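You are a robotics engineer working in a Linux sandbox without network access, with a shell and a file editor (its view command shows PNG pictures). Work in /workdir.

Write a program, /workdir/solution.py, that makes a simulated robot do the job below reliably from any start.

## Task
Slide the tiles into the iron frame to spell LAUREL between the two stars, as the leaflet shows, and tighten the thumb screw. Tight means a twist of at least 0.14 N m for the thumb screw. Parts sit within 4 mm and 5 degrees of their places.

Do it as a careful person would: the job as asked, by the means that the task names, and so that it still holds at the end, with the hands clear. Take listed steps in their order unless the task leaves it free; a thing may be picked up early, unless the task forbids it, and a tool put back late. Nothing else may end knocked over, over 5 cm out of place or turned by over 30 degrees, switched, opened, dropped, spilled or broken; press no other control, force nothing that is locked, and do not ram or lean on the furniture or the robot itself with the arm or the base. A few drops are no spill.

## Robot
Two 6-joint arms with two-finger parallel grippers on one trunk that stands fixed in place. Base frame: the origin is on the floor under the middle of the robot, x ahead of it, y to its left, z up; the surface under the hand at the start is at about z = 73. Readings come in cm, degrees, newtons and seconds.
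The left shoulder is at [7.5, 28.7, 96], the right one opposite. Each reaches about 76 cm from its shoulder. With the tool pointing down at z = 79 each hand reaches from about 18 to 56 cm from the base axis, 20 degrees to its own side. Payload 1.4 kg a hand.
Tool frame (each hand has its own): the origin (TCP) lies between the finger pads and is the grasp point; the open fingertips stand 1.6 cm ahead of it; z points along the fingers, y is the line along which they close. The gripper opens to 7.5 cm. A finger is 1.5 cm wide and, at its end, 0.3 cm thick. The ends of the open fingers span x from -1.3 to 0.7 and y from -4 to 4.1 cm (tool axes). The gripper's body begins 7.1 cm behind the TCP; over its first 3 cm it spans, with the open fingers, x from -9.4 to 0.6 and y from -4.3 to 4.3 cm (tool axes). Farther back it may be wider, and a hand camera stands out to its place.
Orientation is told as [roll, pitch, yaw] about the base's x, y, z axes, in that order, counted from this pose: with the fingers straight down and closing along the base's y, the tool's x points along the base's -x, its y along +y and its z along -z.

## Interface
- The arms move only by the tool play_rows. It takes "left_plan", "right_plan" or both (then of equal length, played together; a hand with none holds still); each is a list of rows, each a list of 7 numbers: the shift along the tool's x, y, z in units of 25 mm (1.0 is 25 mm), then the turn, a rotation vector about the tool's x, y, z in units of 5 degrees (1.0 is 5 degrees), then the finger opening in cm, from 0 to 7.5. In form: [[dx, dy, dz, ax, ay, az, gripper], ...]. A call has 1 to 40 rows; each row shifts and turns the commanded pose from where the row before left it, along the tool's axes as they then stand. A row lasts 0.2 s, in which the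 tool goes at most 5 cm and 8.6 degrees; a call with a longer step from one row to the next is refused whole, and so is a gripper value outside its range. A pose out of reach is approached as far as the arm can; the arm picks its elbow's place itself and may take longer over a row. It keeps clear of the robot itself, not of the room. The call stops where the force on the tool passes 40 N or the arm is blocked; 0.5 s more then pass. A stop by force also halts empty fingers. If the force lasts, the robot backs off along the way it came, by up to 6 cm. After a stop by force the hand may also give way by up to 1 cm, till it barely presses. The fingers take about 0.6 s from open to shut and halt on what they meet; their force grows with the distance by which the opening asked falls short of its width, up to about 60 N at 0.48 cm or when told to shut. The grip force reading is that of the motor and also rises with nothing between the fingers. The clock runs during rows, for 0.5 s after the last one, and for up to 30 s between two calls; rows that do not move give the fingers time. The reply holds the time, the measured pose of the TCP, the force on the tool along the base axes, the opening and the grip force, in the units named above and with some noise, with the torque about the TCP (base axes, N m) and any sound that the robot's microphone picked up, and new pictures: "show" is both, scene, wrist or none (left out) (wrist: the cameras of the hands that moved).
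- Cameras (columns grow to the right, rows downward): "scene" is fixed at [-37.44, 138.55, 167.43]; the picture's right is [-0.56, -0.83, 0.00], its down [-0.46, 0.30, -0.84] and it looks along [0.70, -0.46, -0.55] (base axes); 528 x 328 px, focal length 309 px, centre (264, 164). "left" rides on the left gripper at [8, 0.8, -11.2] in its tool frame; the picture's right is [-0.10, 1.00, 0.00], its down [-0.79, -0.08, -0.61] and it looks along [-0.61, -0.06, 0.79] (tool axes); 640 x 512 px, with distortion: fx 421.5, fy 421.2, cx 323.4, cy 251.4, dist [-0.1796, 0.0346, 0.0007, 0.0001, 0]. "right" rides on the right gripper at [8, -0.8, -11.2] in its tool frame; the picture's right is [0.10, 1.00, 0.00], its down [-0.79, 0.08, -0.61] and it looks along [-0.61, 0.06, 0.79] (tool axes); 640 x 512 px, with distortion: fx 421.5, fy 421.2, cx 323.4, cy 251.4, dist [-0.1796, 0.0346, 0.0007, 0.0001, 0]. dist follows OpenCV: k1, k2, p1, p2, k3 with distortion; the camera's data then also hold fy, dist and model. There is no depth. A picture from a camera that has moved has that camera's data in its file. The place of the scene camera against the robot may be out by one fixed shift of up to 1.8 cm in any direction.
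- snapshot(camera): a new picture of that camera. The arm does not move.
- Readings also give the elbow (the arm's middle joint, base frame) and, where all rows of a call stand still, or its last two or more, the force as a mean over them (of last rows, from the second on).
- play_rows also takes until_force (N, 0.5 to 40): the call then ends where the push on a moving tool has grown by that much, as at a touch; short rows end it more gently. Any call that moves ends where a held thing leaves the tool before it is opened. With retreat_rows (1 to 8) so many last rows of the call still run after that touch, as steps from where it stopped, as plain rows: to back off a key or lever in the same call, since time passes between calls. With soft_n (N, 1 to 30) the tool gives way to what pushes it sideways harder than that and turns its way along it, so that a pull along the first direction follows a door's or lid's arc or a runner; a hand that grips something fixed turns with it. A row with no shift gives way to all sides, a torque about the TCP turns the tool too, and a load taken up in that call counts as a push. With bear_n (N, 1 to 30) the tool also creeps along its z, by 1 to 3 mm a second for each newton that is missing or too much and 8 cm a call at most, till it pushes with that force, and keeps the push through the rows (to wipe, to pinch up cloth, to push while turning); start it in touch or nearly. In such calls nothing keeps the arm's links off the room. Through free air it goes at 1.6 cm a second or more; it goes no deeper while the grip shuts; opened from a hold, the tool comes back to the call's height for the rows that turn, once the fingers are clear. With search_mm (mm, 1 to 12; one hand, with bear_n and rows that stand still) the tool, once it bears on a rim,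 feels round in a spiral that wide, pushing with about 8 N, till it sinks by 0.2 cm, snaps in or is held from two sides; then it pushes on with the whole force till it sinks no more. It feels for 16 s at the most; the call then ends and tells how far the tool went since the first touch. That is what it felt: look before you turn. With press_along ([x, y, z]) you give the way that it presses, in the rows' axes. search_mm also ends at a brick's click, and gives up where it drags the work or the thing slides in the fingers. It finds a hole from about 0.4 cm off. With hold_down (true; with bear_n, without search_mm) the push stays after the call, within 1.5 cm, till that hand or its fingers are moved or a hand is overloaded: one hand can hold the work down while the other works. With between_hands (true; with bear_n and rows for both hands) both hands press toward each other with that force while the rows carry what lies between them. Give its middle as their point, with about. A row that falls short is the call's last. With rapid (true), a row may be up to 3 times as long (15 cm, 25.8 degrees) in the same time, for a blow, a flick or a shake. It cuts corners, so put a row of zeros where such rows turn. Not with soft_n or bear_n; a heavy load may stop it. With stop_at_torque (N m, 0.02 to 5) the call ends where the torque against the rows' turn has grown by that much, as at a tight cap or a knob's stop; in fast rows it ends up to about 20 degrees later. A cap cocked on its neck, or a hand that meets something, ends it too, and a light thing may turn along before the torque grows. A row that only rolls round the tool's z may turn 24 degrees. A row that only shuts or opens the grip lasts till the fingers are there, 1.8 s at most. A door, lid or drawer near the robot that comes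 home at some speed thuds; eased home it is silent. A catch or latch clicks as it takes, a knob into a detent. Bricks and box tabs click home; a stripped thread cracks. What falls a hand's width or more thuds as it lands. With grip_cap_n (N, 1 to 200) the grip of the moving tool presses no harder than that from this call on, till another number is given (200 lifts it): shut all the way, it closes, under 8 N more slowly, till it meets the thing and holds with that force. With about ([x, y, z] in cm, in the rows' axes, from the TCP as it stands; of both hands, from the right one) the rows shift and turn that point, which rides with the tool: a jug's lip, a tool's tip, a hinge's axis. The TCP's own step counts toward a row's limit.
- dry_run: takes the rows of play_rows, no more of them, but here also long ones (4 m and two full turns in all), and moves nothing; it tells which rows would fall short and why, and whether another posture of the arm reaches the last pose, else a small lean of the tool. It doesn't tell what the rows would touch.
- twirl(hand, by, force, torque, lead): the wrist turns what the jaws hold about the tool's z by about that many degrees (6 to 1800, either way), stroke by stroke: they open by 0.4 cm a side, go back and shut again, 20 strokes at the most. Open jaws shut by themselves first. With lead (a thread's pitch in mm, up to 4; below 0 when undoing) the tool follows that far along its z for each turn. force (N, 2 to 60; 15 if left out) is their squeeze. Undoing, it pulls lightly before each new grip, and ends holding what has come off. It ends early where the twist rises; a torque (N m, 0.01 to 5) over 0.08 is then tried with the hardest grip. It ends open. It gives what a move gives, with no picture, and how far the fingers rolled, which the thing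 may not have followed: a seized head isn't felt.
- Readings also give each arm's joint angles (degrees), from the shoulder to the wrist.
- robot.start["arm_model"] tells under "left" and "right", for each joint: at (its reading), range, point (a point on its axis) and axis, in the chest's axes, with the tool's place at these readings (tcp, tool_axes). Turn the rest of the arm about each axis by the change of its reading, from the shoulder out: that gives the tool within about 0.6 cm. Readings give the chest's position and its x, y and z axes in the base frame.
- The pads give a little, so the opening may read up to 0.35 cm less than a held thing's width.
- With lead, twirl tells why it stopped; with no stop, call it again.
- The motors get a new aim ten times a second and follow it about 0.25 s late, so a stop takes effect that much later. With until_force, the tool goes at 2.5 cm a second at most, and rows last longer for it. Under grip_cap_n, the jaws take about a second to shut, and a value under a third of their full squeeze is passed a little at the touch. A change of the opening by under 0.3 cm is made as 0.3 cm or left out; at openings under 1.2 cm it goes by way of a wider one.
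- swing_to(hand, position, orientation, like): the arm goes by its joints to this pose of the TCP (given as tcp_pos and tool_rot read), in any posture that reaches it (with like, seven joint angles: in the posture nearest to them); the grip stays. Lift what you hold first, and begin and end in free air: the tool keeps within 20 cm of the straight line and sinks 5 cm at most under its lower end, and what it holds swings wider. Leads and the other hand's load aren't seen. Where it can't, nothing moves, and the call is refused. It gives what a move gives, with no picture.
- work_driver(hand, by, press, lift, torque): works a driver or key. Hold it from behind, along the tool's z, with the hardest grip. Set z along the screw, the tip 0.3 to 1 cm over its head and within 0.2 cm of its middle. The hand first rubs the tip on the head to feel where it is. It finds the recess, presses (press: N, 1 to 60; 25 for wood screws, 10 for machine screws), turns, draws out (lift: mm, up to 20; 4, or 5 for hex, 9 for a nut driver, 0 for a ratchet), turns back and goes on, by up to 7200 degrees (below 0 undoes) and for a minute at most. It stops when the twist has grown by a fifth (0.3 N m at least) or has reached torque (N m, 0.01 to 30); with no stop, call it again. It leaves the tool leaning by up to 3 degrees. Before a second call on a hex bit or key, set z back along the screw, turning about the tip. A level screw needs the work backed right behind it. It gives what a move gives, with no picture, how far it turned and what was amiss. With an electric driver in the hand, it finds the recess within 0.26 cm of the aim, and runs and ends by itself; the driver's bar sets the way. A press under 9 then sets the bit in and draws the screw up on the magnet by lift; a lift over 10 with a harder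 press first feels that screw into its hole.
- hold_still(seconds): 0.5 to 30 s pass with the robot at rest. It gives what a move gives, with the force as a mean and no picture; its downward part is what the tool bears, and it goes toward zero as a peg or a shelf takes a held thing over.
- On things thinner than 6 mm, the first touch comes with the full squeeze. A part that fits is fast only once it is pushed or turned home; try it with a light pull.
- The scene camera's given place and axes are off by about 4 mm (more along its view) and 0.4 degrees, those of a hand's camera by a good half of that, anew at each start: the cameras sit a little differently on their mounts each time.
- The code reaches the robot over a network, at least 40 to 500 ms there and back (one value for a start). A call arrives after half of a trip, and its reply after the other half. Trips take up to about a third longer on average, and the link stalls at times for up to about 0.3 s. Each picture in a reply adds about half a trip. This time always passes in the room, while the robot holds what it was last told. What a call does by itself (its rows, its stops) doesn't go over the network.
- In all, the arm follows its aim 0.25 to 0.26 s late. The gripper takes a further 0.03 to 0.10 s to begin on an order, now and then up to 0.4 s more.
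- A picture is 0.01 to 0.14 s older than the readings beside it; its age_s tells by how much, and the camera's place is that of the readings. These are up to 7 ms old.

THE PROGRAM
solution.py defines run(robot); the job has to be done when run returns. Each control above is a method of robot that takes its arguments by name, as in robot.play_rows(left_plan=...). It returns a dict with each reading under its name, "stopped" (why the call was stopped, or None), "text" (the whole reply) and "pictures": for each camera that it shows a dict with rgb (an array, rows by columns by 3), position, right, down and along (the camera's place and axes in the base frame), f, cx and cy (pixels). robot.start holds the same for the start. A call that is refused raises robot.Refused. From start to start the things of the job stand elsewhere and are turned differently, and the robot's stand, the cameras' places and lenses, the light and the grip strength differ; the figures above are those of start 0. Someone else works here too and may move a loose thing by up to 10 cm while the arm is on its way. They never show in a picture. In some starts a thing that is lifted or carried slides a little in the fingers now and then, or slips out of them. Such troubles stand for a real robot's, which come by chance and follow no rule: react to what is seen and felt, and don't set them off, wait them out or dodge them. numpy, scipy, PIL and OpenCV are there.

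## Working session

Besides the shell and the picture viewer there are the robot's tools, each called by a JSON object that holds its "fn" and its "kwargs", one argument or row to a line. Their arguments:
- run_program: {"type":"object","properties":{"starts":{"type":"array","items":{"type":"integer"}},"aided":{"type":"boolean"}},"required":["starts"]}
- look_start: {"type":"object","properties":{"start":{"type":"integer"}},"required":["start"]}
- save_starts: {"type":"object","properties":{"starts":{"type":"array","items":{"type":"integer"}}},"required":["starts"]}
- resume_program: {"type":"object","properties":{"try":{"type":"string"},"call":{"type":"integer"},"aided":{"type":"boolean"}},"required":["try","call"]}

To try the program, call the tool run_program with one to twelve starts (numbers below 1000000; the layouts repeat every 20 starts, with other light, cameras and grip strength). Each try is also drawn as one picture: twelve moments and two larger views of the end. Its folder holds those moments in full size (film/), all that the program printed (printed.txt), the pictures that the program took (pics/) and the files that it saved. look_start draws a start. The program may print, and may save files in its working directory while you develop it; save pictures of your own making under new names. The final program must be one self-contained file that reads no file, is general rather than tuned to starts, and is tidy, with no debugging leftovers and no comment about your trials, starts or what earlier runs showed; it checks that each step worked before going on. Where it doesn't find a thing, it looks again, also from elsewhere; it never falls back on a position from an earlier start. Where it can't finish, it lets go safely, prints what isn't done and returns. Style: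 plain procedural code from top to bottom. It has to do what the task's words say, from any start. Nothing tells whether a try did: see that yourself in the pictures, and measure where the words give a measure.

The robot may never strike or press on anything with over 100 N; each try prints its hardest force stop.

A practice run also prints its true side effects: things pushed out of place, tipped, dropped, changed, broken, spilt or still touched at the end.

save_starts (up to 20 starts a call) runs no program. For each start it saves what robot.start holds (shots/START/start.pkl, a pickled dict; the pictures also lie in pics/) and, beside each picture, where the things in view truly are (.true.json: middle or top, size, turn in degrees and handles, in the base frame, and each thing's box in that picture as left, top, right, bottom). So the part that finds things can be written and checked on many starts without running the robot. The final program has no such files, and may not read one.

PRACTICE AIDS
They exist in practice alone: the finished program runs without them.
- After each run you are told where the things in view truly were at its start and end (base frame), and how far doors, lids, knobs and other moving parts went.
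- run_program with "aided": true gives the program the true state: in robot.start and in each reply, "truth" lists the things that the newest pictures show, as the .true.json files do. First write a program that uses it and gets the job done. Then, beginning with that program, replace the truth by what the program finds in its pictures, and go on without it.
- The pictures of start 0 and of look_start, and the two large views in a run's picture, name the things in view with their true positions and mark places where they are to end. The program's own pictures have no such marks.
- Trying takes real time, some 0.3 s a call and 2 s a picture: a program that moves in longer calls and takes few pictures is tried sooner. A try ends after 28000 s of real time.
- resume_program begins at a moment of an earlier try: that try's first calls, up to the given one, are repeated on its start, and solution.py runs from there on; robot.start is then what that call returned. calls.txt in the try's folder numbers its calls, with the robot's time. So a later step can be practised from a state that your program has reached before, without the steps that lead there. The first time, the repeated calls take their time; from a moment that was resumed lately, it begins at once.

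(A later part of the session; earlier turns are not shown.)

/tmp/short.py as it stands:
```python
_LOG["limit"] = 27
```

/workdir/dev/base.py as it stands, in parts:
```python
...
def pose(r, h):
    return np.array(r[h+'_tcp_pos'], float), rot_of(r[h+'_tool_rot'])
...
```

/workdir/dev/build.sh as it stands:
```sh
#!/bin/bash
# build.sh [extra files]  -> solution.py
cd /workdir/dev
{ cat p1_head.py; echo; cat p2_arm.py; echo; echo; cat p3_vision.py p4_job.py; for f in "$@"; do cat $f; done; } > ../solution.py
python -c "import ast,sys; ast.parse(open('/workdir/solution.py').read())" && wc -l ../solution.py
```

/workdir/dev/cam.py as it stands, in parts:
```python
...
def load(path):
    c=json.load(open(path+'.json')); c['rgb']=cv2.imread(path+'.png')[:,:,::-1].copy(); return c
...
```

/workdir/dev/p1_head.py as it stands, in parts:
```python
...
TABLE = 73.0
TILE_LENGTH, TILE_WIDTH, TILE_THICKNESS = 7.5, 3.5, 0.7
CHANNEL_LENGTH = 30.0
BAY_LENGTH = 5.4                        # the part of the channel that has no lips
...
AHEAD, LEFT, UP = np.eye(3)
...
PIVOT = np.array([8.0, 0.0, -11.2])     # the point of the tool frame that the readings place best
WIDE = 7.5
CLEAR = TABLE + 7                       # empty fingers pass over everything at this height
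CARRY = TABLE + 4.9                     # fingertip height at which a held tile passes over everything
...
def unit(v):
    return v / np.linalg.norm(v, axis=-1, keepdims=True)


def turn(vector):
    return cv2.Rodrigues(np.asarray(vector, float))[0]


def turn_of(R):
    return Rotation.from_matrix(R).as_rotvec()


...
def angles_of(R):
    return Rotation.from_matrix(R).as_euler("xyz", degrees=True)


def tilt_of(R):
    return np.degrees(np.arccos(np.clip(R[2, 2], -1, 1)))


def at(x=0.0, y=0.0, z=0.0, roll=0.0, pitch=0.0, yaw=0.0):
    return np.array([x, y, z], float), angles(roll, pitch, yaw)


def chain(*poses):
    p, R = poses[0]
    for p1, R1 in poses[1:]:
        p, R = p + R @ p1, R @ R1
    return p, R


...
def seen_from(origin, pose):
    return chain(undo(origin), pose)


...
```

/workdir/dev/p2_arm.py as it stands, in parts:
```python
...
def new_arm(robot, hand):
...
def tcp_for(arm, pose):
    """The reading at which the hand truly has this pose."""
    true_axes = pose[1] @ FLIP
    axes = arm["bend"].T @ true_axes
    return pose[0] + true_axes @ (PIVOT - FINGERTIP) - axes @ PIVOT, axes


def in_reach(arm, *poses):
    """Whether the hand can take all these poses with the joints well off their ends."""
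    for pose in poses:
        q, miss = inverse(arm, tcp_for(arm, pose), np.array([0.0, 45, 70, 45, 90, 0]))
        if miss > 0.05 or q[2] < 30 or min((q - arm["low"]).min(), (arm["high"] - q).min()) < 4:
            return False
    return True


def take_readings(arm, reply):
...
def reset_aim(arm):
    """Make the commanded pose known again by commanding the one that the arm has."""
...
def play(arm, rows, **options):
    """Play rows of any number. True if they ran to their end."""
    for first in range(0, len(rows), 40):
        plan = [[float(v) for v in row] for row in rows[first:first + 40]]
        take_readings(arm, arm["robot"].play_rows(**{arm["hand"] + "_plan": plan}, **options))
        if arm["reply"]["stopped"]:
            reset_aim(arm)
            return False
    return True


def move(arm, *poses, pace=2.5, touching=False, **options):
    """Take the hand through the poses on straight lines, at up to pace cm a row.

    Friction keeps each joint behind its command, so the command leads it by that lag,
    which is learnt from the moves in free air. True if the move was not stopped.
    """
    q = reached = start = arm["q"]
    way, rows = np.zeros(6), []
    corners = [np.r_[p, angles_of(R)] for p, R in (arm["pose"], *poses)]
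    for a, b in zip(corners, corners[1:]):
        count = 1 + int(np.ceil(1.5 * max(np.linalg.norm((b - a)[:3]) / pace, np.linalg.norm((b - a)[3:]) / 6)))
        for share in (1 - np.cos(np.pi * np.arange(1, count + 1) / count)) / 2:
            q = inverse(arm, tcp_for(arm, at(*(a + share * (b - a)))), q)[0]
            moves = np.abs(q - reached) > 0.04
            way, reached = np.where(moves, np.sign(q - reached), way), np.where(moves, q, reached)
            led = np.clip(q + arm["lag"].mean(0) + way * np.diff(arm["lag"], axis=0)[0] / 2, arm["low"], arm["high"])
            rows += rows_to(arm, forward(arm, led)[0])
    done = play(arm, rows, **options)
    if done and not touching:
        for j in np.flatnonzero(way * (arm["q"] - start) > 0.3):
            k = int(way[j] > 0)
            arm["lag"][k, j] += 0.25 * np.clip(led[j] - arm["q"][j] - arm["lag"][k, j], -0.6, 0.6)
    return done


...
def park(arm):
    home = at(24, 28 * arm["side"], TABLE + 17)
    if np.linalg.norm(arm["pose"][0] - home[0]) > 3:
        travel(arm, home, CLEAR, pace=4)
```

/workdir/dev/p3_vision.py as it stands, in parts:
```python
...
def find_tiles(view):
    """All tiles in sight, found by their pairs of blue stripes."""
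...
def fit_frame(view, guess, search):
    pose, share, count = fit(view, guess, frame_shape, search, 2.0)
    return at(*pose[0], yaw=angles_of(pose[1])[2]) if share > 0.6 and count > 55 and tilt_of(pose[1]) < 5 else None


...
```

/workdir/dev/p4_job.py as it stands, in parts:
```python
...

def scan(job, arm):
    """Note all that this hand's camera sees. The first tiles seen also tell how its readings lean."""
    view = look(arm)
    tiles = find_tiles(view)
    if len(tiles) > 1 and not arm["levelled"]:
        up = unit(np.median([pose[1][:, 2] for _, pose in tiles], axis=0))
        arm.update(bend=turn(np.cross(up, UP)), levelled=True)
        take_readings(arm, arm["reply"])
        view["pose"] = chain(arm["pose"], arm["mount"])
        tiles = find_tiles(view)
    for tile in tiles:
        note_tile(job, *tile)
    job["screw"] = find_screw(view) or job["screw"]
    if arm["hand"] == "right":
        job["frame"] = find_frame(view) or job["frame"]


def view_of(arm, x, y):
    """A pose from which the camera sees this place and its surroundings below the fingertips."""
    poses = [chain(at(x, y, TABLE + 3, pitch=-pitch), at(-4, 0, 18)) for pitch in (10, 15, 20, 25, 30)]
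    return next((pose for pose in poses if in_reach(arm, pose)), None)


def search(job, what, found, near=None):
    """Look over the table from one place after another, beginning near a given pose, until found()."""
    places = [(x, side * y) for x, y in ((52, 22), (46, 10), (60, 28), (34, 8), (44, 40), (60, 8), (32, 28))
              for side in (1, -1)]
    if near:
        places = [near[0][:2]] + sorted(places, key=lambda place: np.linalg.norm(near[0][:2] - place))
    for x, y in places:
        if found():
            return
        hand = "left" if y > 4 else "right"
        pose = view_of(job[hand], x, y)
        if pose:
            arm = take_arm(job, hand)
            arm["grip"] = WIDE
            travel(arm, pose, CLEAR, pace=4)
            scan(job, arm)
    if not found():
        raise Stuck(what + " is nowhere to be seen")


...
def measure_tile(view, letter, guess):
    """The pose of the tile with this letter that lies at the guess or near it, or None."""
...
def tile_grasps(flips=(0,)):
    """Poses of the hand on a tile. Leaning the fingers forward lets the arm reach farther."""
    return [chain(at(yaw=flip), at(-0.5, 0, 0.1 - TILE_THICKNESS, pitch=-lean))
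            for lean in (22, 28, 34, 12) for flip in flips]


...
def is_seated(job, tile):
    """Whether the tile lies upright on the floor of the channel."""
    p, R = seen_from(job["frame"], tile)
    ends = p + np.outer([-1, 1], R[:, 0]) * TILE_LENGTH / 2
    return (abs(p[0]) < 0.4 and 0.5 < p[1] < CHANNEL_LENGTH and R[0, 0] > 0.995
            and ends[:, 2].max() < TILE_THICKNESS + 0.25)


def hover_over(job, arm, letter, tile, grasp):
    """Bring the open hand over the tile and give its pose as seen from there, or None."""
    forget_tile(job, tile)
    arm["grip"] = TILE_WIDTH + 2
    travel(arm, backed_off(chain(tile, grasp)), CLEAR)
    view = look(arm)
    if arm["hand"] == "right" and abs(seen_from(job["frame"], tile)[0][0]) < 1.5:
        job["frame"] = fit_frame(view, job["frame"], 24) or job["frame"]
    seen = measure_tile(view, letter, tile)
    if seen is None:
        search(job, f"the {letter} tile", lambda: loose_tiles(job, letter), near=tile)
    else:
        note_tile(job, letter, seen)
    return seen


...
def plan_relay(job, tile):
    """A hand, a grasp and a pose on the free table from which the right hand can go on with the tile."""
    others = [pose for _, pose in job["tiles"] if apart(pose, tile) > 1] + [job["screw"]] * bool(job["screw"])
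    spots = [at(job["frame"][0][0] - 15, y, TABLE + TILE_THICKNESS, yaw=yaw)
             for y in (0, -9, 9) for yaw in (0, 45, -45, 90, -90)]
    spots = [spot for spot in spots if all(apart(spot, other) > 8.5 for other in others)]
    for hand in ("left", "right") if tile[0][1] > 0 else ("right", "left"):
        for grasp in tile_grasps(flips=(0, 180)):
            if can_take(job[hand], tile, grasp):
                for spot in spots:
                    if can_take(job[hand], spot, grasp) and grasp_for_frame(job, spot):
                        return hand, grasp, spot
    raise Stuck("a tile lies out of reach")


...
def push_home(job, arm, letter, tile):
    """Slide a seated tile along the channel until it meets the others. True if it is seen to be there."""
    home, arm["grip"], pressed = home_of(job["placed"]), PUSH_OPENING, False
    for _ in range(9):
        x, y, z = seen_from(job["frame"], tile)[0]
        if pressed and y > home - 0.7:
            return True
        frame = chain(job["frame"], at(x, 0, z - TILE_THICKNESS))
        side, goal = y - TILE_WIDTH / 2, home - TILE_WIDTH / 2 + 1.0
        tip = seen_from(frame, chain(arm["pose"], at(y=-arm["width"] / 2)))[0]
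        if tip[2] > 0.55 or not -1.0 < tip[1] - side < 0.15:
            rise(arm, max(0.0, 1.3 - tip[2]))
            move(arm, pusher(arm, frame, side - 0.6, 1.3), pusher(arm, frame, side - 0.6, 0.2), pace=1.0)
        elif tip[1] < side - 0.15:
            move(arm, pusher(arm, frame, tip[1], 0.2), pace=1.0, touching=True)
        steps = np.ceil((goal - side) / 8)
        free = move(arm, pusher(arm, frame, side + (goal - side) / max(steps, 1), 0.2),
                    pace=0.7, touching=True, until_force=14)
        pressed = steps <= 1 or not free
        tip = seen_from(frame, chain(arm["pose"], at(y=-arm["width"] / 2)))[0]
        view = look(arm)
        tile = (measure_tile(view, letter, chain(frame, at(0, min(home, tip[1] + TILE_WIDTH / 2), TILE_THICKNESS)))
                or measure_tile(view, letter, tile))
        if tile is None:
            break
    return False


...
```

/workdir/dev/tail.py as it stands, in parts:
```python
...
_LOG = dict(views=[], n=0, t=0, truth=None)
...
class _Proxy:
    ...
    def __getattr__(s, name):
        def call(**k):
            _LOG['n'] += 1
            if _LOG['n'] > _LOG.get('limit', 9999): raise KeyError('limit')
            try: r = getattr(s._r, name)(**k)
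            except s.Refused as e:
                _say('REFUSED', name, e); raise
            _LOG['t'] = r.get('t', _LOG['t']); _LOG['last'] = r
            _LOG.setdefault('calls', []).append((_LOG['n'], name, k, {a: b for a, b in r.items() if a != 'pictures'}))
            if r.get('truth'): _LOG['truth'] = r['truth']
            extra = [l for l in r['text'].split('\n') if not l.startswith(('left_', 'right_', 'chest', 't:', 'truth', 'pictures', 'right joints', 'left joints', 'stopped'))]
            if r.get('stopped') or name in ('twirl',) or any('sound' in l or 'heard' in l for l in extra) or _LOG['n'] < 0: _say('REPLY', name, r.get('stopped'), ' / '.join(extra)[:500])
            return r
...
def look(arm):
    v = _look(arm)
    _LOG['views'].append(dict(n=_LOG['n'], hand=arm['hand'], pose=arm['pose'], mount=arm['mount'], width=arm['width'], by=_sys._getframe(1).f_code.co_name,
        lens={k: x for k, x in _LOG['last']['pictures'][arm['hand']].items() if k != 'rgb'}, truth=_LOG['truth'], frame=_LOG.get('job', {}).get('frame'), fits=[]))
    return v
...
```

```bash
cd /workdir; python - <<'EOF'
import pickle
C=pickle.load(open('runs/009_start0/calls.pkl','rb'))
for n,name,k,r in C:
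    print(n,name,[ (a,len(b)) if 'plan' in a else (a,b) for a,b in k.items() if a in('left_plan','right_plan','camera','grip_cap_n')],r.get('t'),r.get('right_tcp_pos'),r.get('right_tool_rot'),r.get('right_wrist_force'),r.get('left_tcp_pos'))
print(C[24][3]['text']); print(C[3][3]['text'])
EOF
```

```text
1 swing_to [] 1.3 [26.9, -45.71, 96.05] [-0.6, 0.1, -0.1] [-0.9, 0.0, 0.3] [25.6, 9.22, 101.53]
2 swing_to [] 2.1 [26.9, -45.71, 96.05] [-0.6, 0.1, -0.1] [0.3, 0.4, -0.4] [25.6, 9.22, 101.53]
3 play_rows [('left_plan', 9)] 4.5 [26.89, -45.71, 96.05] [-0.6, 0.1, -0.1] [-0.3, -0.1, 0.0] [24.63, 28.15, 91.81]
4 snapshot [('camera', 'left')] None None None None None
5 play_rows [('right_plan', 8)] 6.8 [24.56, -27.85, 91.85] [0.3, -0.6, -0.1] [0.0, -0.1, 0.9] [24.62, 28.17, 91.81]
6 snapshot [('camera', 'right')] None None None None None
7 play_rows [('left_plan', 10)] 9.5 [24.55, -27.86, 91.84] [0.3, -0.6, -0.1] [0.9, -0.7, 0.8] [45.14, 22.02, 94.44]
8 snapshot [('camera', 'left')] None None None None None
9 play_rows [('left_plan', 10)] 12.5 [24.54, -27.85, 91.84] [0.3, -0.6, -0.1] [0.6, 0.1, 0.4] [24.72, 27.48, 91.85]
10 play_rows [('right_plan', 10)] 15.1 [44.85, -22.04, 94.53] [0.1, -9.5, 0.2] [-2.8, -1.1, -0.9] [24.71, 27.48, 91.85]
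11 snapshot [('camera', 'right')] None None None None None
12 play_rows [('right_plan', 10)] 18.3 [24.49, -27.76, 91.67] [0.7, -0.4, -0.2] [0.9, -0.5, -0.1] [24.68, 27.49, 91.83]
13 play_rows [('left_plan', 19)] 22.7 [24.47, -27.76, 91.66] [0.7, -0.4, -0.2] [0.4, 0.8, -0.3] [54.01, 27.44, 80.1]
14 snapshot [('camera', 'left')] None None None None None
15 play_rows [('left_plan', 8)] 25.0 [24.46, -27.76, 91.66] [0.7, -0.4, -0.2] [0.6, 0.1, 0.3] [55.7, 27.81, 77.22]
16 snapshot [('camera', 'left')] None None None None None
17 play_rows [('left_plan', 3), ('grip_cap_n', 30)] 27.4 [24.45, -27.76, 91.65] [0.7, -0.3, -0.2] [1.5, 0.7, 0.3] [56.03, 27.81, 77.28]
18 play_rows [('left_plan', 5)] 28.9 [24.44, -27.76, 91.65] [0.7, -0.3, -0.2] [1.7, 0.2, 0.4] [55.77, 27.71, 79.21]
19 snapshot [('camera', 'left')] None None None None None
20 play_rows [('left_plan', 29)] 35.5 [24.42, -27.75, 91.67] [0.7, -0.3, -0.2] [0.9, 0.1, 0.4] [31.99, -0.2, 75.98]
21 play_rows [('left_plan', 6)] 37.3 [24.41, -27.75, 91.67] [0.7, -0.3, -0.2] [1.5, 0.3, 0.6] [32.0, -0.1, 75.1]
22 play_rows [('left_plan', 3)] 38.7 [24.41, -27.75, 91.67] [0.7, -0.3, -0.3] [1.3, 0.9, 0.2] [32.24, -0.44, 74.93]
23 play_rows [('left_plan', 5)] 40.3 [24.4, -27.75, 91.66] [0.7, -0.3, -0.3] [0.9, -0.2, -0.1] [32.15, -0.35, 77.39]
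24 play_rows [('left_plan', 16)] 44.1 [24.39, -27.75, 91.66] [0.7, -0.3, -0.3] [1.1, 1.2, -0.3] [24.63, 27.48, 91.9]
25 play_rows [('right_plan', 20)] 48.7 [30.17, 0.25, 78.8] [1.2, -21.6, -0.4] [-0.1, -0.2, 1.2] [24.64, 27.48, 91.92]
26 snapshot [('camera', 'right')] None None None None None
27 play_rows [('right_plan', 10)] 51.5 [25.59, 0.25, 95.77] [1.0, -10.1, -0.3] [1.1, 0.8, 0.2] [24.66, 27.48, 91.93]
t: 48.7
left_tcp_pos: [24.64, 27.48, 91.92]
left_tool_rot: [-2.5, -0.9, 0.1]
left_wrist_force: [-0.1, -0.7, 0.0]
left_torque: [0.01, -0.02, 0.01]
left_width: 4.49
left_grip_force: 0.1
left_joint angles: [4.5, -8.2, 0.0, 126.1, 61.0, 87.6, 4.6]
left_elbow: [4.17, 30.1, 122.09]
right_tcp_pos: [30.17, 0.25, 78.8]
right_tool_rot: [1.2, -21.6, -0.4]
right_wrist_force: [-0.1, -0.2, 1.2]
right_torque: [0.02, 0.02, 0.01]
right_width: 5.51
right_grip_force: 0.1
right_joint angles: [53.5, 30.9, 0.0, 111.0, 23.9, 106.5, 51.5]
right_elbow: [15.31, -17.5, 118.58]
right hand out of reach, approached as far as the arm can: row 20 (row 20: the arm would meet the robot's body; short by 0.9 cm and 0.0 degrees)
right joints allow a turn about the tool's z of: [60.0, -180.0]
chest position: [0.01, -0.02, 95.98]
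chest axes: [[1.0, 0.0, 0.0], [0.0, 1.0, 0.0], [0.0, 0.0, 1.0]]
taken
```

```bash
cd /workdir; cat > /tmp/exp2.py <<'EOF'
def experiment(robot):
    job = dict(left=new_arm(robot, "left"), right=new_arm(robot, "right"), tiles=[], frame=None, screw=None, placed=0)
    _LOG['job'] = job
    park(job['left']); arm = job['right']; park(arm)
    out = []
    def ok(pose):
        rows = []; a = arm['aim']
        for p in (at(38, pose[0][1], 84, yaw=angles_of(pose[1])[2] / 2), (np.r_[38, pose[0][1:]], pose[1]), pose):
            t = tcp_for(arm, p); s, R = seen_from(a, t); a = t
            rows.append([float(v) for v in (*(s / 2.5), *(np.degrees(turn_of(R)) / 5), 5.5)])
        r = robot.dry_run(right_plan=rows)
        return r['text']
    for y in (9, 0, -10, -20):
        for pitch, yaw in ((0, 0), (12, 0), (22, 0), (22, 45), (22, 90), (12, -45)):
            for z in (73.1, 77)[:1 + (y == 0)]:
                t = ok(at(10, y, z, pitch=-pitch, yaw=yaw)); out.append((y, pitch, yaw, z, t))
    _pickle.dump(out, open('out.pkl', 'wb'))
    print(out[0][-1]); print(ok(at(40, 0, 78, pitch=-20)))
EOF
dev/build.sh tail.py /tmp/exp2.py; python - <<'EOF'
import pickle
print([pickle.load(open(f'/workdir/shots/{s}/start.pkl','rb'))['chest position'] for s in range(20)])
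EOF
```

```text
1015 ../solution.py
[[0.01, -0.02, 95.98], [0.01, 0.01, 96.02], [0.01, -0.0, 95.99], [-0.02, 0.0, 96.0], [-0.01, -0.01, 96.0], [0.01, -0.01, 96.0], [0.0, -0.01, 95.99], [-0.01, -0.01, 95.99], [0.01, 0.02, 96.01], [0.01, 0.01, 96.0], [0.01, -0.01, 96.01], [-0.02, -0.0, 96.03], [-0.01, -0.0, 96.0], [-0.01, 0.0, 96.03], [0.02, 0.0, 95.99], [0.0, 0.02, 96.0], [0.02, -0.02, 96.02], [0.02, -0.02, 96.02], [0.0, -0.0, 96.01], [-0.01, -0.02, 96.0]]
```

{"fn": "run_program", "kwargs": {
  "starts": [0],
  "aided": true
}}

```text
start 0: the program ran to its end; ended at 9 s after 35 calls; force stops 0; side effects: none; picture: runs/010_start0/film.png
truly, at the start (base frame, cm): star tile middle [56.1, 27.5, 75.6], turned -88.0 degrees; letter l tile middle [45.4, -15.5, 75.6], turned -93.0 degrees; letter a tile middle [56.1, -22.5, 75.6], turned -89.0 degrees; letter u tile middle [45.4, 34.5, 75.6], turned 88.0 degrees; letter r tile middle [56.1, -15.5, 75.6], turned -92.0 degrees; letter e tile middle [45.4, -22.5, 75.6], turned -87.0 degrees; letter l tile middle [56.1, 34.5, 75.6], turned 91.0 degrees; star tile middle [45.4, 27.5, 75.6], turned -91.0 degrees; iron frame middle [46.9, 6.0, 75.3], turned -90.0 degrees; tile work board middle [55.4, 6.0, 74.2], turned -90.0 degrees
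truly, at the end (base frame, cm): star tile middle [56.1, 27.5, 75.6], turned -88.0 degrees; letter l tile middle [45.4, -15.5, 75.6], turned -93.0 degrees; letter a tile middle [56.1, -22.5, 75.6], turned -89.0 degrees; letter u tile middle [45.4, 34.5, 75.6], turned 88.0 degrees; letter r tile middle [56.1, -15.5, 75.6], turned -92.0 degrees; letter e tile middle [45.4, -22.5, 75.6], turned -87.0 degrees; letter l tile middle [56.1, 34.5, 75.6], turned 91.0 degrees; star tile middle [45.4, 27.5, 75.6], turned -91.0 degrees; thumb screw middle [64.4, -19.0, 76.1], turned -90.0 degrees; iron frame middle [46.9, 6.0, 75.3], turned -90.0 degrees; tile work board middle [55.4, 6.0, 74.2], turned -90.0 degrees
right hand would fall short: row 1, 2, 3 (row 1: joint 4 at its end (1 is at the shoulder); short by 2.3 cm and 0.0 degrees; no clear posture reaches the last pose from here)
every row is in reach
[35 7s] END
```

```bash
cd /workdir; python - <<'EOF'
import pickle
for o in pickle.load(open('runs/010_start0/out.pkl','rb')): print(o[:4],o[4][27:230])
C=pickle.load(open('runs/010_start0/calls.pkl','rb')); print(C[-1][3])
EOF
```

```text
(9, 0, 0, 73.1) : row 1, 2, 3 (row 1: joint 4 at its end (1 is at the shoulder); short by 2.3 cm and 0.0 degrees; no clear posture reaches the last pose from here)
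(9, 12, 0, 73.1) : row 1, 3 (row 1: joint 4 at its end (1 is at the shoulder); short by 2.3 cm and 0.0 degrees; no clear posture reaches the last pose from here)
(9, 22, 0, 73.1) : row 1, 3 (row 1: joint 4 at its end (1 is at the shoulder); short by 2.3 cm and 0.0 degrees; no clear posture reaches the last pose from here)
(9, 22, 45, 73.1) : row 1, 3 (row 1: joint 4 at its end (1 is at the shoulder); short by 3.4 cm and 2.0 degrees; no clear posture reaches the last pose from here)
(9, 22, 90, 73.1) : row 1, 2, 3 (row 1: joint 4 at its end (1 is at the shoulder); short by 4.0 cm and 4.0 degrees; no clear posture reaches the last pose from here)
(9, 12, -45, 73.1) : row 3 (row 3: the arm would meet the robot's body; short by 16.6 cm and 0.0 degrees; no clear posture reaches the last pose from here)
(0, 0, 0, 73.1) : row 3 (row 3: the arm would meet the robot's body; short by 15.2 cm and 0.0 degrees; no clear posture reaches the last pose from here)
(0, 0, 0, 77) : row 3 (row 3: the arm would meet the robot's body; short by 6.6 cm and 0.0 degrees; no clear posture reaches the last pose from here)
(0, 12, 0, 73.1) : row 3 (row 3: the arm would meet the robot's body; short by 18.8 cm and 0.0 degrees; no clear posture reaches the last pose from here)
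(0, 12, 0, 77) : row 3 (row 3: the arm would meet the robot's body; short by 8.4 cm and 0.0 degrees; no clear posture reaches the last pose from here)
(0, 22, 0, 73.1) : row 3 (row 3: the arm would meet the robot's body; short by 20.6 cm and 0.0 degrees; no clear posture reaches the last pose from here)
(0, 22, 0, 77) : row 3 (row 3: the arm would meet the robot's body; short by 20.0 cm and 0.0 degrees; no clear posture reaches the last pose from here)
(0, 22, 45, 73.1) : row 3 (row 3: the arm would meet the robot's body; short by 16.6 cm and 0.0 degrees; no clear posture reaches the last pose from here)
(0, 22, 45, 77) : row 3 (row 3: the arm would meet the robot's body; short by 15.8 cm and 0.0 degrees; no clear posture reaches the last pose from here)
(0, 22, 90, 73.1) : row 3 (row 3: the arm would meet the robot's body; short by 13.1 cm and 0.0 degrees; no clear posture reaches the last pose from here)
(0, 22, 90, 77) : row 3 (row 3: the arm would meet the robot's body; short by 13.1 cm and 0.0 degrees; no clear posture reaches the last pose from here)
(0, 12, -45, 73.1) : row 3 (row 3: the arm would meet the robot's body; short by 16.5 cm and 0.0 degrees; no clear posture reaches the last pose from here)
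(0, 12, -45, 77) : row 3 (row 3: the arm would meet the robot's body; short by 12.2 cm and 0.0 degrees; no clear posture reaches the last pose from here)
(-10, 0, 0, 73.1) : row 3 (row 3: the arm would meet the robot's body; short by 15.1 cm and 0.0 degrees; no clear posture reaches the last pose from here)
(-10, 12, 0, 73.1) : row 3 (row 3: the arm would meet the robot's body; short by 18.7 cm and 0.0 degrees; no clear posture reaches the last pose from here)
(-10, 22, 0, 73.1) : row 3 (row 3: the arm would meet the robot's body; short by 20.7 cm and 0.0 degrees; no clear posture reaches the last pose from here)
(-10, 22, 45, 73.1) : row 3 (row 3: the arm would meet the robot's body; short by 16.4 cm and 0.0 degrees; no clear posture reaches the last pose from here)
(-10, 22, 90, 73.1) : row 3 (row 3: the arm would meet the robot's body; short by 12.9 cm and 0.0 degrees; no clear posture reaches the last pose from here)
(-10, 12, -45, 73.1) : row 3 (row 3: the arm would meet the robot's body; short by 16.4 cm and 0.0 degrees; no clear posture reaches the last pose from here)
(-20, 0, 0, 73.1) : row 3 (row 3: the arm would meet the robot's body; short by 15.3 cm and 0.0 degrees; no clear posture reaches the last pose from here)
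(-20, 12, 0, 73.1) : row 3 (row 3: the arm would meet the robot's body; short by 18.8 cm and 0.0 degrees; no clear posture reaches the last pose from here)
(-20, 22, 0, 73.1) : row 3 (row 3: the arm would meet the robot's body; short by 20.7 cm and 0.0 degrees; no clear posture reaches the last pose from here)
(-20, 22, 45, 73.1) : row 3 (row 3: the arm would meet the robot's body; short by 16.3 cm and 0.0 degrees; no clear posture reaches the last pose from here)
(-20, 22, 90, 73.1) : row 3 (row 3: the arm would meet the robot's body; short by 12.9 cm and 0.0 degrees; no clear posture reaches the last pose from here)
(-20, 12, -45, 73.1) : row 3 (row 3: the arm would meet the robot's body; short by 16.4 cm and 0.0 degrees; no clear posture reaches the last pose from here)
{'stopped': None, 'text': 'every row is in reach', 'every row is in reach': '', 'truth': [{'name': 'star tile', 'centre': [56.1, 27.5, 75.6], 'size': [3.5, 7.5, 0.7], 'yaw': -88.0, 'tilt': 0, 'foot_top_z': [75.3, 76.0]}, {'name': 'letter l tile', 'centre': [45.4, -15.5, 75.6], 'size': [3.5, 7.5, 0.7], 'yaw': -93.0, 'tilt': 0, 'foot_top_z': [75.3, 76.0]}, {'name': 'letter a tile', 'centre': [56.1, -22.5, 75.6], 'size': [3.5, 7.5, 0.7], 'yaw': -89.0, 'tilt': 0, 'foot_top_z': [75.3, 76.0]}, {'name': 'letter u tile', 'centre': [45.4, 34.5, 75.6], 'size': [3.5, 7.5, 0.7], 'yaw': 88.0, 'tilt': 0, 'foot_top_z': [75.3, 76.0]}, {'name': 'letter r tile', 'centre': [56.1, -15.5, 75.6], 'size': [3.5, 7.5, 0.7], 'yaw': -92.0, 'tilt': 0, 'foot_top_z': [75.3, 76.0]}, {'name': 'letter e tile', 'centre': [45.4, -22.5, 75.6], 'size': [3.5, 7.5, 0.7], 'yaw': -87.0, 'tilt': 0, 'foot_top_z': [75.3, 76.0]}, {'name': 'letter l tile', 'centre': [56.1, 34.5, 75.6], 'size': [3.5, 7.5, 0.7], 'yaw': 91.0, 'tilt': 0, 'foot_top_z':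 [75.3, 76.0]}, {'name': 'star tile', 'centre': [45.4, 27.5, 75.6], 'size': [3.5, 7.5, 0.7], 'yaw': -91.0, 'tilt': 0, 'foot_top_z': [75.3, 76.0]}, {'name': 'iron frame', 'centre': [46.9, 6.0, 75.3], 'size': [30.4, 14.7, 1.7], 'yaw': -90.0, 'tilt': 0, 'foot_top_z': [74.5, 76.2]}, {'name': 'tile work board', 'centre': [55.4, 6.0, 74.2], 'size': [66.0, 32.0, 2.5], 'yaw': -90.0, 'tilt': 0, 'foot_top_z': [73.0, 75.5]}]}
```

```bash
cd /workdir; python - <<'EOF'
p='dev/p2_arm.py'; s=open(p).read()
s=s.replace('''    """Whether the hand can take all these poses with the joints well off their ends."""
    for pose in poses:
''','''    """Whether the hand can take all these poses, clear of the stand and with the joints well off their ends."""
    for pose in poses:
        camera = chain(pose, arm["mount"])[0]
        if pose[0][0] < STAND_FRONT + 4 or (camera[0] < STAND_FRONT and camera[2] < STAND_TOP):
            return False
''')
s=s.replace('''        if arm["reply"]["stopped"]:
            reset_aim(arm)
            return False
''','''        if arm["reply"]["stopped"] or "out of reach" in arm["reply"]["text"]:
            stopped = arm["reply"]["stopped"]
            reset_aim(arm)
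            return not stopped and first + 40 >= len(rows)
''')
s=s.replace('''    done = play(arm, rows, **options)
    if done and not touching:''','''    aim = arm["aim"]
    done = play(arm, rows, **options)
    if arm["aim"] is aim and not touching:''')
open(p,'w').write(s)
p='dev/p1_head.py'; s=open(p).read()
s=s.replace('WIDE = 7.5\n','STAND_FRONT, STAND_TOP = 19.4, 89.0     # a hand camera has to stay ahead of this x or above this z\nWIDE = 7.5\n')
open(p,'w').write(s)
p='dev/p4_job.py'; s=open(p).read()
s=s.replace('for lean in (22, 28, 34, 12) for flip','for lean in (22, 28, 34, 12, 0, -12) for flip')
s=s.replace('at(job["frame"][0][0] - 15, y,','at(job["frame"][0][0] - 13.5, y,')
old=s[s.index('    p, R = seen_from(job["frame"], tile)\n    ends'):s.index('def hover_over')]
new='''    (x, y, z), R = seen_from(job["frame"], tile)
    rises_by = z + np.abs(R[2, :2]) @ [TILE_LENGTH / 2, TILE_WIDTH / 2] - TILE_THICKNESS
    under_lips = y + TILE_WIDTH / 2 > BAY_LENGTH + 0.3
    return abs(x) < 0.6 and 0.5 < y < CHANNEL_LENGTH and R[0, 0] > 0.99 and rises_by < (0.7 if under_lips else 0.28)


'''
s=s.replace(old,new)
old=s[s.index('def scan(job, arm)'):s.index('    for tile in tiles:\n        note_tile')]
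new='''def level(arm, view, up):
    """Take this direction of the view for the vertical, which tells how the arm's readings lean."""
    arm.update(bend=turn(np.cross(unit(up), UP)) @ arm["bend"], levelled=True)
    take_readings(arm, arm["reply"])
    view["pose"] = chain(arm["pose"], arm["mount"])


def scan(job, arm):
    """Note all that this hand's camera sees."""
    view = look(arm)
    tiles = find_tiles(view)
    if len(tiles) > 1 and not arm["levelled"]:
        level(arm, view, np.median([pose[1][:, 2] for _, pose in tiles], axis=0))
        tiles = find_tiles(view)
'''
s=s.replace(old,new)
s=s.replace('''    view = look(arm)
    if arm["hand"] == "right" and abs(seen_from(job["frame"], tile)[0][0]) < 1.5:
        job["frame"] = fit_frame(view, job["frame"], 24) or job["frame"]
    seen = measure_tile(view, letter, tile)
''','''    view = look(arm)
    seen = measure_tile(view, letter, tile)
    if seen and tilt_of(seen[1]) < 2:
        level(arm, view, seen[1][:, 2] + UP)
        seen = measure_tile(view, letter, seen)
    if arm["hand"] == "right" and abs(seen_from(job["frame"], tile)[0][0]) < 1.5:
        job["frame"] = fit_frame(view, job["frame"], 24) or job["frame"]
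''')
s=s.replace("side - 0.6, 0.2)","side - 0.6, 0.1)").replace("tip[1], 0.2)","tip[1], 0.1)").replace("max(steps, 1), 0.2)","max(steps, 1), 0.1)")
s=s.replace("chain(at(x, y, TABLE + 3, pitch=-pitch), at(-4, 0, 18))","chain(at(x, y, TABLE + 3, pitch=-pitch), at(-5, 0, 20))")
s=s.replace("((52, 22), (46, 10),","((50, 22), (46, 10),")
open(p,'w').write(s)
p='dev/tail.py'; s=open(p).read()
s=s.replace("if r.get('stopped') or name","if r.get('stopped') or 'out of reach' in r['text'] or name")
open(p,'w').write(s)
EOF
echo 'SIGN = "*LA"; _LOG["limit"] = 150' > /tmp/short.py; dev/build.sh tail.py /tmp/short.py
```

```text
1011 ../solution.py
```

{"fn": "run_program", "kwargs": {
  "starts": [1],
  "aided": true
}}

```text
start 1: the program ran to its end; ended at 276 s after 150 calls; force stops 0; side effects: sign frame is still touched; picture: runs/011_start1/film.png
truly, at the start (base frame, cm): star tile middle [56.1, 32.5, 75.6], turned -88.0 degrees; letter l tile middle [45.4, -10.5, 75.6], turned -93.0 degrees; letter a tile middle [56.1, -17.5, 75.6], turned -89.0 degrees; letter u tile middle [45.4, 39.5, 75.6], turned 88.0 degrees; letter r tile middle [56.1, -10.5, 75.6], turned -92.0 degrees; letter e tile middle [45.4, -17.5, 75.6], turned -87.0 degrees; letter l tile middle [56.1, 39.5, 75.6], turned 91.0 degrees; star tile middle [45.4, 32.5, 75.6], turned -91.0 degrees; iron frame middle [46.9, 11.0, 75.3], turned -90.0 degrees; tile work board middle [55.4, 11.0, 74.2], turned -90.0 degrees
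truly, at the end (base frame, cm): star tile middle [46.9, -1.0, 75.5], turned -90.0 degrees; letter l tile middle [45.4, -10.5, 75.6], turned -93.0 degrees; letter a tile middle [56.1, -17.5, 75.6], turned -89.0 degrees; letter u tile middle [45.4, 39.5, 75.6], turned 88.0 degrees; letter r tile middle [56.1, -10.5, 75.6], turned -92.0 degrees; letter l tile middle [56.1, 39.5, 75.6], turned 91.0 degrees; star tile middle [46.9, 21.5, 75.5], turned -90.0 degrees; thumb screw middle [64.4, -14.0, 76.1], turned -90.0 degrees; iron frame middle [46.9, 11.0, 75.3], turned -90.0 degrees; tile work board middle [55.4, 11.0, 74.2], turned -90.0 degrees
s far along as the tool got 
[128 232s] measure_tile push_home * hand-in-tile (-0.42 0.38 -0.58 | 2.6 -20.9 1.3) in-frame (-0.04 3.28 0.66 | 0.3 -0.4 0.2) w 4.40 F [-0.1, 0.9, 0.7] t:0.95/106
[128 232s] LOST * w 4.4
[132 238s] scan right bend [ 0.34 -2.31 -0.02] tiles L(55.9 39.6 76.0 -178) R(57.0 -10.2 76.1 -1) U(45.1 39.5 75.8 180) E(45.9 -17.9 76.2 3) L(45.8 -10.8 76.4 -4) *(47.4 -1.4 76.4 -1) *(47.7 21.1 76.2 -0) A(56.5 -17.9 76.4 0) frame (47.45 -4.54 75.48 | 0.0 0.0 -0.6) screw [ 66.04 -14.15  74.35]
[132 238s] insert_tile * -> False
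[134 241s] measure_tile hover_over * hand-in-tile (-1.87 0.03 2.98 | -0.1 -21.6 -0.1) in-frame (0.06 3.06 0.68 | 0.2 -0.3 -0.1) w 5.62 F [0.1, -0.3, 0.0] t:0.96/125
[134 241s] measure_tile hover_over * hand-in-tile (-1.87 0.03 2.98 | -0.1 -21.6 -0.1) in-frame (0.03 3.04 0.64 | 0.1 -0.2 -0.1) w 5.62 F [0.1, -0.3, 0.0] t:0.96/125 t:0.95/123
[137 250s] REPLY play_rows stopped in row 15 (right hand): the force on the tool changed by as much as was asked; the commanded pose now lies on the row's line, as far along as the tool got 
[139 250s] measure_tile push_home * hand-in-tile (-0.39 0.34 -0.55 | 5.5 -20.7 0.5) in-frame (-0.09 3.42 0.79 | 0.2 -0.0 0.3) w 4.34 F [1.6, 1.2, -0.4] t:0.96/107
[140 254s] REPLY play_rows stopped in row 13 (right hand): the force on the tool changed by as much as was asked; the commanded pose now lies on the row's line, as far along as the tool got 
[142 255s] measure_tile push_home * hand-in-tile (-0.40 0.33 -0.57 | 4.7 -20.3 0.7) in-frame (-0.14 3.51 0.74 | 0.3 -0.1 0.3) w 4.34 F [-0.6, -0.8, 0.1] t:0.96/107
[144 259s] measure_tile push_home * hand-in-tile (-0.38 0.38 -0.61 | 4.9 -20.2 0.3) in-frame (-0.34 4.06 0.74 | 0.8 0.0 0.7) w 4.42 F [-2.1, -10.4, 7.6] t:0.97/112
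[145 265s] REPLY play_rows stopped in row 15 (right hand): the force on the tool changed by as much as was asked; the commanded pose now lies on the row's line, as far along as the tool got 
[147 266s] measure_tile push_home * hand-in-tile (-0.37 0.33 -0.62 | 3.4 -20.6 0.7) in-frame (-0.16 3.51 0.79 | 0.1 -0.1 0.4) w 4.34 F [1.0, 0.2, 0.2] t:0.95/105
[149 270s] measure_tile push_home * hand-in-tile (-0.37 0.37 -0.65 | 3.9 -20.6 0.5) in-frame (-0.36 4.04 0.75 | 0.9 0.1 0.7) w 4.42 F [-0.7, -9.5, 8.2] t:0.96/109
[150 276s] REPLY play_rows stopped in row 16 (right hand): the force on the tool changed by as much as was asked; the commanded pose now lies on the row's line, as far along as the tool got 
KeyError 'limit' 
[151 276s] END
```

```bash
cd /workdir; cut -c1-200 runs/011_start1/printed.txt | sed 's/measure_tile //; s/hand-in-tile/h/; s/in-frame/f/' | head -70
```

```text
[4 4s] calibrate_mount True [-7.46  0.64 12.81]
[6 6s] calibrate_mount True [-7.14 -0.94 12.44]
[8 9s] scan left bend [1.33 0.54 0.  ] tiles U(45.2 39.4 75.8 179) *(45.4 32.4 75.9 0) L(55.9 39.6 76.0 -178) R(57.0 -10.2 76.1 -1) frame None screw [ 66.19 -14.39  74.48]
[11 14s] scan right bend [-0.54 -3.2   0.  ] tiles U(45.2 39.4 75.8 179) *(45.4 32.4 75.9 0) L(55.9 39.6 76.0 -178) R(57.0 -10.2 76.1 -1) E(46.3 -17.8 76.6 3) L(46.5 -10.8 76.4 -3) A(56.7 -17.9 77.0 1
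[14 21s] hover_over * h (-1.97 -0.41 2.57 | -0.1 -21.1 0.0) f (-2.70 37.21 0.49 | 0.2 -0.8 0.6) w 5.50 F [1.0, -0.4, 0.9] t:0.95/123
[14 21s] hover_over * h (-1.97 -0.41 2.57 | -0.1 -21.1 0.0) f (-2.77 37.19 0.39 | 0.1 -0.4 0.6) w 5.50 F [1.0, -0.4, 0.9] t:0.95/123 t:0.98/128
[16 24s] pick_tile * h (-0.76 0.14 -0.79 | -0.2 -21.3 0.4) f (-2.73 36.98 0.41 | 0.1 -0.5 0.3) w 5.50 F [-1.4, -0.3, 0.5] t:0.96/125
[18 25s] pick_tile * h (-0.51 0.10 -0.71 | 0.1 -21.8 -0.1) f (-2.73 36.98 0.48 | 0.2 -0.7 0.3) w 5.50 F [0.9, -0.2, -1.1] t:0.98/127
[21 29s] pick_tile * h (-0.50 0.02 -0.72 | 0.1 -21.9 -0.3) f (-3.03 37.12 2.79 | 0.1 0.0 0.5) w 3.39 F [-0.1, 0.1, -1.7] t:0.98/88
[25 40s] insert_tile * -> False
[28 49s] hover_over * h (-2.84 -0.53 2.24 | 1.0 -20.7 2.8) f (-12.60 4.74 -1.30 | -1.0 -1.2 -3.0) w 5.50 F [-0.3, -1.6, 0.7] t:0.98/128
[28 49s] hover_over * h (-2.84 -0.53 2.24 | 1.0 -20.7 2.8) f (-12.71 4.85 -1.44 | -0.5 -0.6 -3.0) w 5.50 F [-0.3, -1.6, 0.7] t:0.98/128 t:0.99/129
[30 51s] pick_tile * h (-0.80 -0.05 -0.53 | -0.1 -21.6 0.5) f (-12.58 4.79 -1.50 | -0.7 -0.8 -3.5) w 5.50 F [-1.5, -1.5, 1.9] t:0.94/122
[33 56s] pick_tile * h (-0.80 -0.01 -0.53 | 0.1 -21.6 -0.5) f (-12.64 4.62 2.57 | -1.3 -0.4 -2.6) w 3.41 F [-0.4, -1.2, -2.1] t:0.84/79
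[35 59s] seat_tile * h (-0.76 -0.01 -0.56 | 0.1 -21.8 -0.5) f (-0.16 2.73 2.95 | -0.2 6.4 -0.0) w 3.41 F [-2.8, -1.6, -0.3] t:0.95/89
[37 61s] seat_tile * h (-0.76 -0.01 -0.56 | 0.0 -21.8 -0.5) f (-0.39 2.69 1.54 | -0.4 6.4 -0.1) w 3.41 F [2.0, 0.3, -0.2] t:0.95/88
[39 62s] seat_tile * h (-0.76 -0.01 -0.56 | -0.0 -21.8 -0.5) f (-0.36 2.82 1.87 | -0.1 6.7 0.0) w 3.41 F [0.6, 0.0, -0.6] t:0.95/88
[41 64s] seat_tile * h (-0.76 -0.01 -0.56 | 0.0 -21.8 -0.6) f (-0.33 2.82 1.70 | -0.0 6.5 -0.1) w 3.39 F [3.0, 2.5, -1.1] t:0.98/89
[45 70s] seat_tile * h (-0.43 0.07 -0.43 | 0.4 -20.9 -0.6) f (0.05 3.20 0.69 | -0.2 -0.7 -0.1) w 4.40 F [2.2, 0.9, -0.4] f:0.71/106 t:0.95/124
[48 76s] push_home * h (-0.29 0.32 0.13 | 16.7 -21.2 -0.8) f (-0.11 9.52 0.59 | 0.0 -0.7 0.7) w 4.42 F [-2.3, -2.0, 0.5] t:0.87/104
[50 81s] push_home * h (-0.27 0.32 0.11 | 16.9 -21.5 -1.1) f (-0.18 15.90 0.69 | -0.1 -0.7 1.0) w 4.42 F [-2.0, -1.5, 1.1] t:0.87/104
[52 85s] push_home * h (-0.36 0.19 0.41 | 24.7 -21.5 -1.2) f (-0.20 22.38 0.72 | -0.0 -0.7 0.9) w 4.42 F [-3.7, -4.2, 0.1] t:0.92/112
[54 90s] push_home * h None f None w 4.40 F [-2.2, -1.5, 0.6] t:0.15/18
[54 90s] push_home * h (-0.63 5.95 0.71 | 37.2 -29.3 -1.0) f (-0.23 23.25 0.81 | -0.2 -0.6 0.7) w 4.40 F [-2.2, -1.5, 0.6] t:0.15/18 t:0.88/103
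[58 101s] push_home * h None f None w 4.40 F [1.4, 0.8, -0.6] t:0.15/16
[58 101s] push_home * h (-0.79 6.11 0.72 | 37.7 -29.7 -0.5) f (-0.24 23.11 0.87 | -0.5 -0.4 -0.1) w 4.40 F [1.4, 0.8, -0.6] t:0.15/16 t:0.77/94
[62 111s] push_home * h None f None w 4.40 F [0.2, 0.2, 0.7] t:0.12/15 t:0.91/118
[62 111s] push_home * h (-0.80 5.29 0.77 | 37.4 -29.2 -0.8) f (-0.15 23.85 0.83 | -0.2 -0.7 0.4) w 4.40 F [0.2, 0.2, 0.7] t:0.12/15 t:0.91/118 t:0.84/86
[66 121s] push_home * h None f None w 4.40 F [-3.8, -4.0, 1.2] t:0.45/44 t:0.95/124
[66 121s] push_home * h None f None w 4.40 F [-3.8, -4.0, 1.2] t:0.45/44 t:0.95/124 t:0.35/45 t:0.95/124
[66 121s] LOST * w 4.4
[71 132s] scan left bend [ 1.21  0.93 -0.01] tiles L(55.9 39.6 76.0 -178) R(57.0 -10.2 76.1 -1) E(46.3 -17.8 76.6 3) L(46.5 -10.8 76.4 -3) A(56.7 -17.9 77.0 1) U(45.1 39.5 75.8 180) *(47.0 21.6 75.9 1
[71 132s] insert_tile * -> False
[73 136s] hover_over * h (-2.11 -0.10 2.56 | -0.2 -21.1 -0.1) f (8.37 37.58 0.40 | -0.0 -0.4 3.8) w 5.50 F [-2.5, -1.0, 1.0] t:0.95/124
[73 136s] hover_over * h (-2.11 -0.10 2.56 | -0.2 -21.1 -0.1) f (8.33 37.58 0.35 | 0.0 -0.2 3.8) w 5.50 F [-2.5, -1.0, 1.0] t:0.95/124 t:0.98/127
[75 138s] pick_tile * h (-0.46 0.02 -0.51 | -0.1 -21.8 0.1) f (8.37 37.55 0.36 | 0.1 -0.4 3.9) w 5.50 F [-2.2, -0.8, 0.3] t:0.98/127
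[78 143s] pick_tile * h (-0.33 0.02 -0.57 | 0.1 -21.9 -0.6) f (8.14 37.55 2.35 | -0.1 0.3 4.6) w 3.41 F [-1.3, -0.5, -1.1] t:0.98/93
[82 155s] insert_tile * -> False
[85 164s] hover_over * h (-2.62 -0.43 2.47 | 0.4 -21.3 1.8) f (-12.52 4.54 -1.55 | -0.6 -0.7 -1.7) w 5.41 F [-0.2, 0.3, 1.3] t:0.98/128
[85 164s] hover_over * h (-2.62 -0.43 2.47 | 0.5 -21.3 1.8) f (-12.58 4.61 -1.63 | -0.3 -0.3 -1.7) w 5.41 F [-0.2, 0.3, 1.3] t:0.98/128 t:0.98/127
[87 166s] pick_tile * h (-1.07 -0.34 -0.50 | -0.8 -21.3 0.9) f (-12.43 4.53 -1.66 | -0.2 -0.5 -2.0) w 5.39 F [-2.8, -1.8, 3.8] t:0.90/117
[89 168s] pick_tile * h (-0.95 -0.28 -0.52 | -0.7 -21.3 0.5) f (-12.41 4.53 -1.67 | -0.2 -0.4 -2.0) w 5.39 F [-4.1, -1.4, 3.5] t:0.95/124
[92 172s] pick_tile * h (-0.30 -0.01 -0.49 | 0.6 -22.2 -0.5) f (-12.47 4.57 2.73 | -0.2 -0.3 -1.8) w 3.39 F [0.9, 1.2, -1.2] t:0.89/85
[94 175s] seat_tile * h (-0.24 0.00 -0.53 | 0.8 -22.5 -0.3) f (-0.49 2.61 2.68 | -0.8 6.5 -0.7) w 3.39 F [-2.1, -1.6, 0.0] t:1.00/96
[96 177s] seat_tile * h (-0.26 -0.01 -0.52 | 0.7 -22.4 -0.5) f (-0.36 2.93 1.81 | -0.1 6.2 0.4) w 3.39 F [-3.2, -1.8, 0.6] t:0.97/92
[98 178s] seat_tile * h (-0.23 0.01 -0.54 | 0.8 -22.6 -0.3) f (-0.24 2.95 2.05 | -0.1 6.0 -0.1) w 3.39 F [0.8, 0.3, -0.7] t:0.94/90
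[101 183s] seat_tile * h (-0.15 0.08 -0.45 | 0.9 -21.7 -0.6) f (0.08 3.14 0.67 | 0.2 -0.5 0.1) w 4.40 F [0.9, 0.0, -0.5] f:0.67/100 t:1.00/130
[103 189s] REPLY play_rows stopped in row 14 (right hand): the force on the tool changed by as much as was asked; the commanded pose now lies on the row's line, as far along as the tool got 
[105 190s] push_home * h (-0.41 0.40 -0.52 | 5.9 -20.3 0.5) f (-0.00 3.28 0.64 | 0.4 -0.3 0.4) w 4.40 F [0.5, 0.4, 0.4] t:0.97/107
[106 194s] REPLY play_rows stopped in row 13 (right hand): the force on the tool changed by as much as was asked; the commanded pose now lies on the row's line, as far along as the tool got 
[108 195s] push_home * h (-0.41 0.39 -0.57 | 4.8 -20.0 0.6) f (0.03 3.22 0.68 | 0.3 -0.3 0.2) w 4.40 F [1.7, 1.4, -0.8] t:0.96/106
[109 199s] REPLY play_rows stopped in row 15 (right hand): the force on the tool changed by as much as was asked; the commanded pose now lies on the row's line, as far along as the tool got 
[111 200s] push_home * h (-0.41 0.38 -0.58 | 4.4 -20.1 0.7) f (-0.03 3.28 0.66 | 0.3 -0.3 0.2) w 4.40 F [0.9, 1.0, 0.4] t:0.95/105
[112 204s] REPLY play_rows stopped in row 15 (right hand): the force on the tool changed by as much as was asked; the commanded pose now lies on the row's line, as far along as the tool got 
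[114 205s] push_home * h (-0.41 0.37 -0.58 | 3.8 -20.1 0.9) f (-0.07 3.31 0.67 | 0.3 -0.3 0.2) w 4.40 F [0.9, -1.1, 0.5] t:0.97/107
[116 209s] push_home * h (-0.37 0.42 -0.63 | 4.4 -20.3 0.5) f (-0.25 3.84 0.64 | 0.9 -0.1 0.5) w 4.48 F [-0.7, -8.7, 6.6] t:0.98/108
[117 215s] REPLY play_rows stopped in row 16 (right hand): the force on the tool changed by as much as was asked; the commanded pose now lies on the row's line, as far along as the tool got 
[119 216s] push_home * h (-0.41 0.36 -0.60 | 3.1 -20.5 1.0) f (-0.05 3.33 0.65 | 0.3 -0.3 0.3) w 4.40 F [0.1, 0.5, 0.2] t:0.94/103
[120 220s] REPLY play_rows stopped in row 15 (right hand): the force on the tool changed by as much as was asked; the commanded pose now lies on the row's line, as far along as the tool got 
[122 221s] push_home * h (-0.42 0.36 -0.61 | 3.0 -20.9 1.2) f (-0.05 3.33 0.66 | 0.3 -0.3 0.3) w 4.40 F [0.7, 0.3, -1.1] t:0.98/108
[123 226s] REPLY play_rows stopped in row 15 (right hand): the force on the tool changed by as much as was asked; the commanded pose now lies on the row's line, as far along as the tool got 
[125 227s] push_home * h (-0.42 0.38 -0.59 | 2.9 -21.1 1.3) f (-0.03 3.27 0.66 | 0.2 -0.3 0.2) w 4.40 F [0.1, -0.3, 0.4] t:0.99/109
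[126 231s] REPLY play_rows stopped in row 15 (right hand): the force on the tool changed by as much as was asked; the commanded pose now lies on the row's line, as far along as the tool got 
[128 232s] push_home * h (-0.42 0.38 -0.58 | 2.6 -20.9 1.3) f (-0.04 3.28 0.66 | 0.3 -0.4 0.2) w 4.40 F [-0.1, 0.9, 0.7] t:0.95/106
[128 232s] LOST * w 4.4
[132 238s] scan right bend [ 0.34 -2.31 -0.02] tiles L(55.9 39.6 76.0 -178) R(57.0 -10.2 76.1 -1) U(45.1 39.5 75.8 180) E(45.9 -17.9 76.2 3) L(45.8 -10.8 76.4 -4) *(47.4 -1.4 76.4 -1) *(47.7 21.1 76.2
[132 238s] insert_tile * -> False
[134 241s] hover_over * h (-1.87 0.03 2.98 | -0.1 -21.6 -0.1) f (0.06 3.06 0.68 | 0.2 -0.3 -0.1) w 5.62 F [0.1, -0.3, 0.0] t:0.96/125
[134 241s] hover_over * h (-1.87 0.03 2.98 | -0.1 -21.6 -0.1) f (0.03 3.04 0.64 | 0.1 -0.2 -0.1) w 5.62 F [0.1, -0.3, 0.0] t:0.96/125 t:0.95/123
[137 250s] REPLY play_rows stopped in row 15 (right hand): the force on the tool changed by as much as was asked; the commanded pose now lies on the row's line, as far along as the tool got 
```

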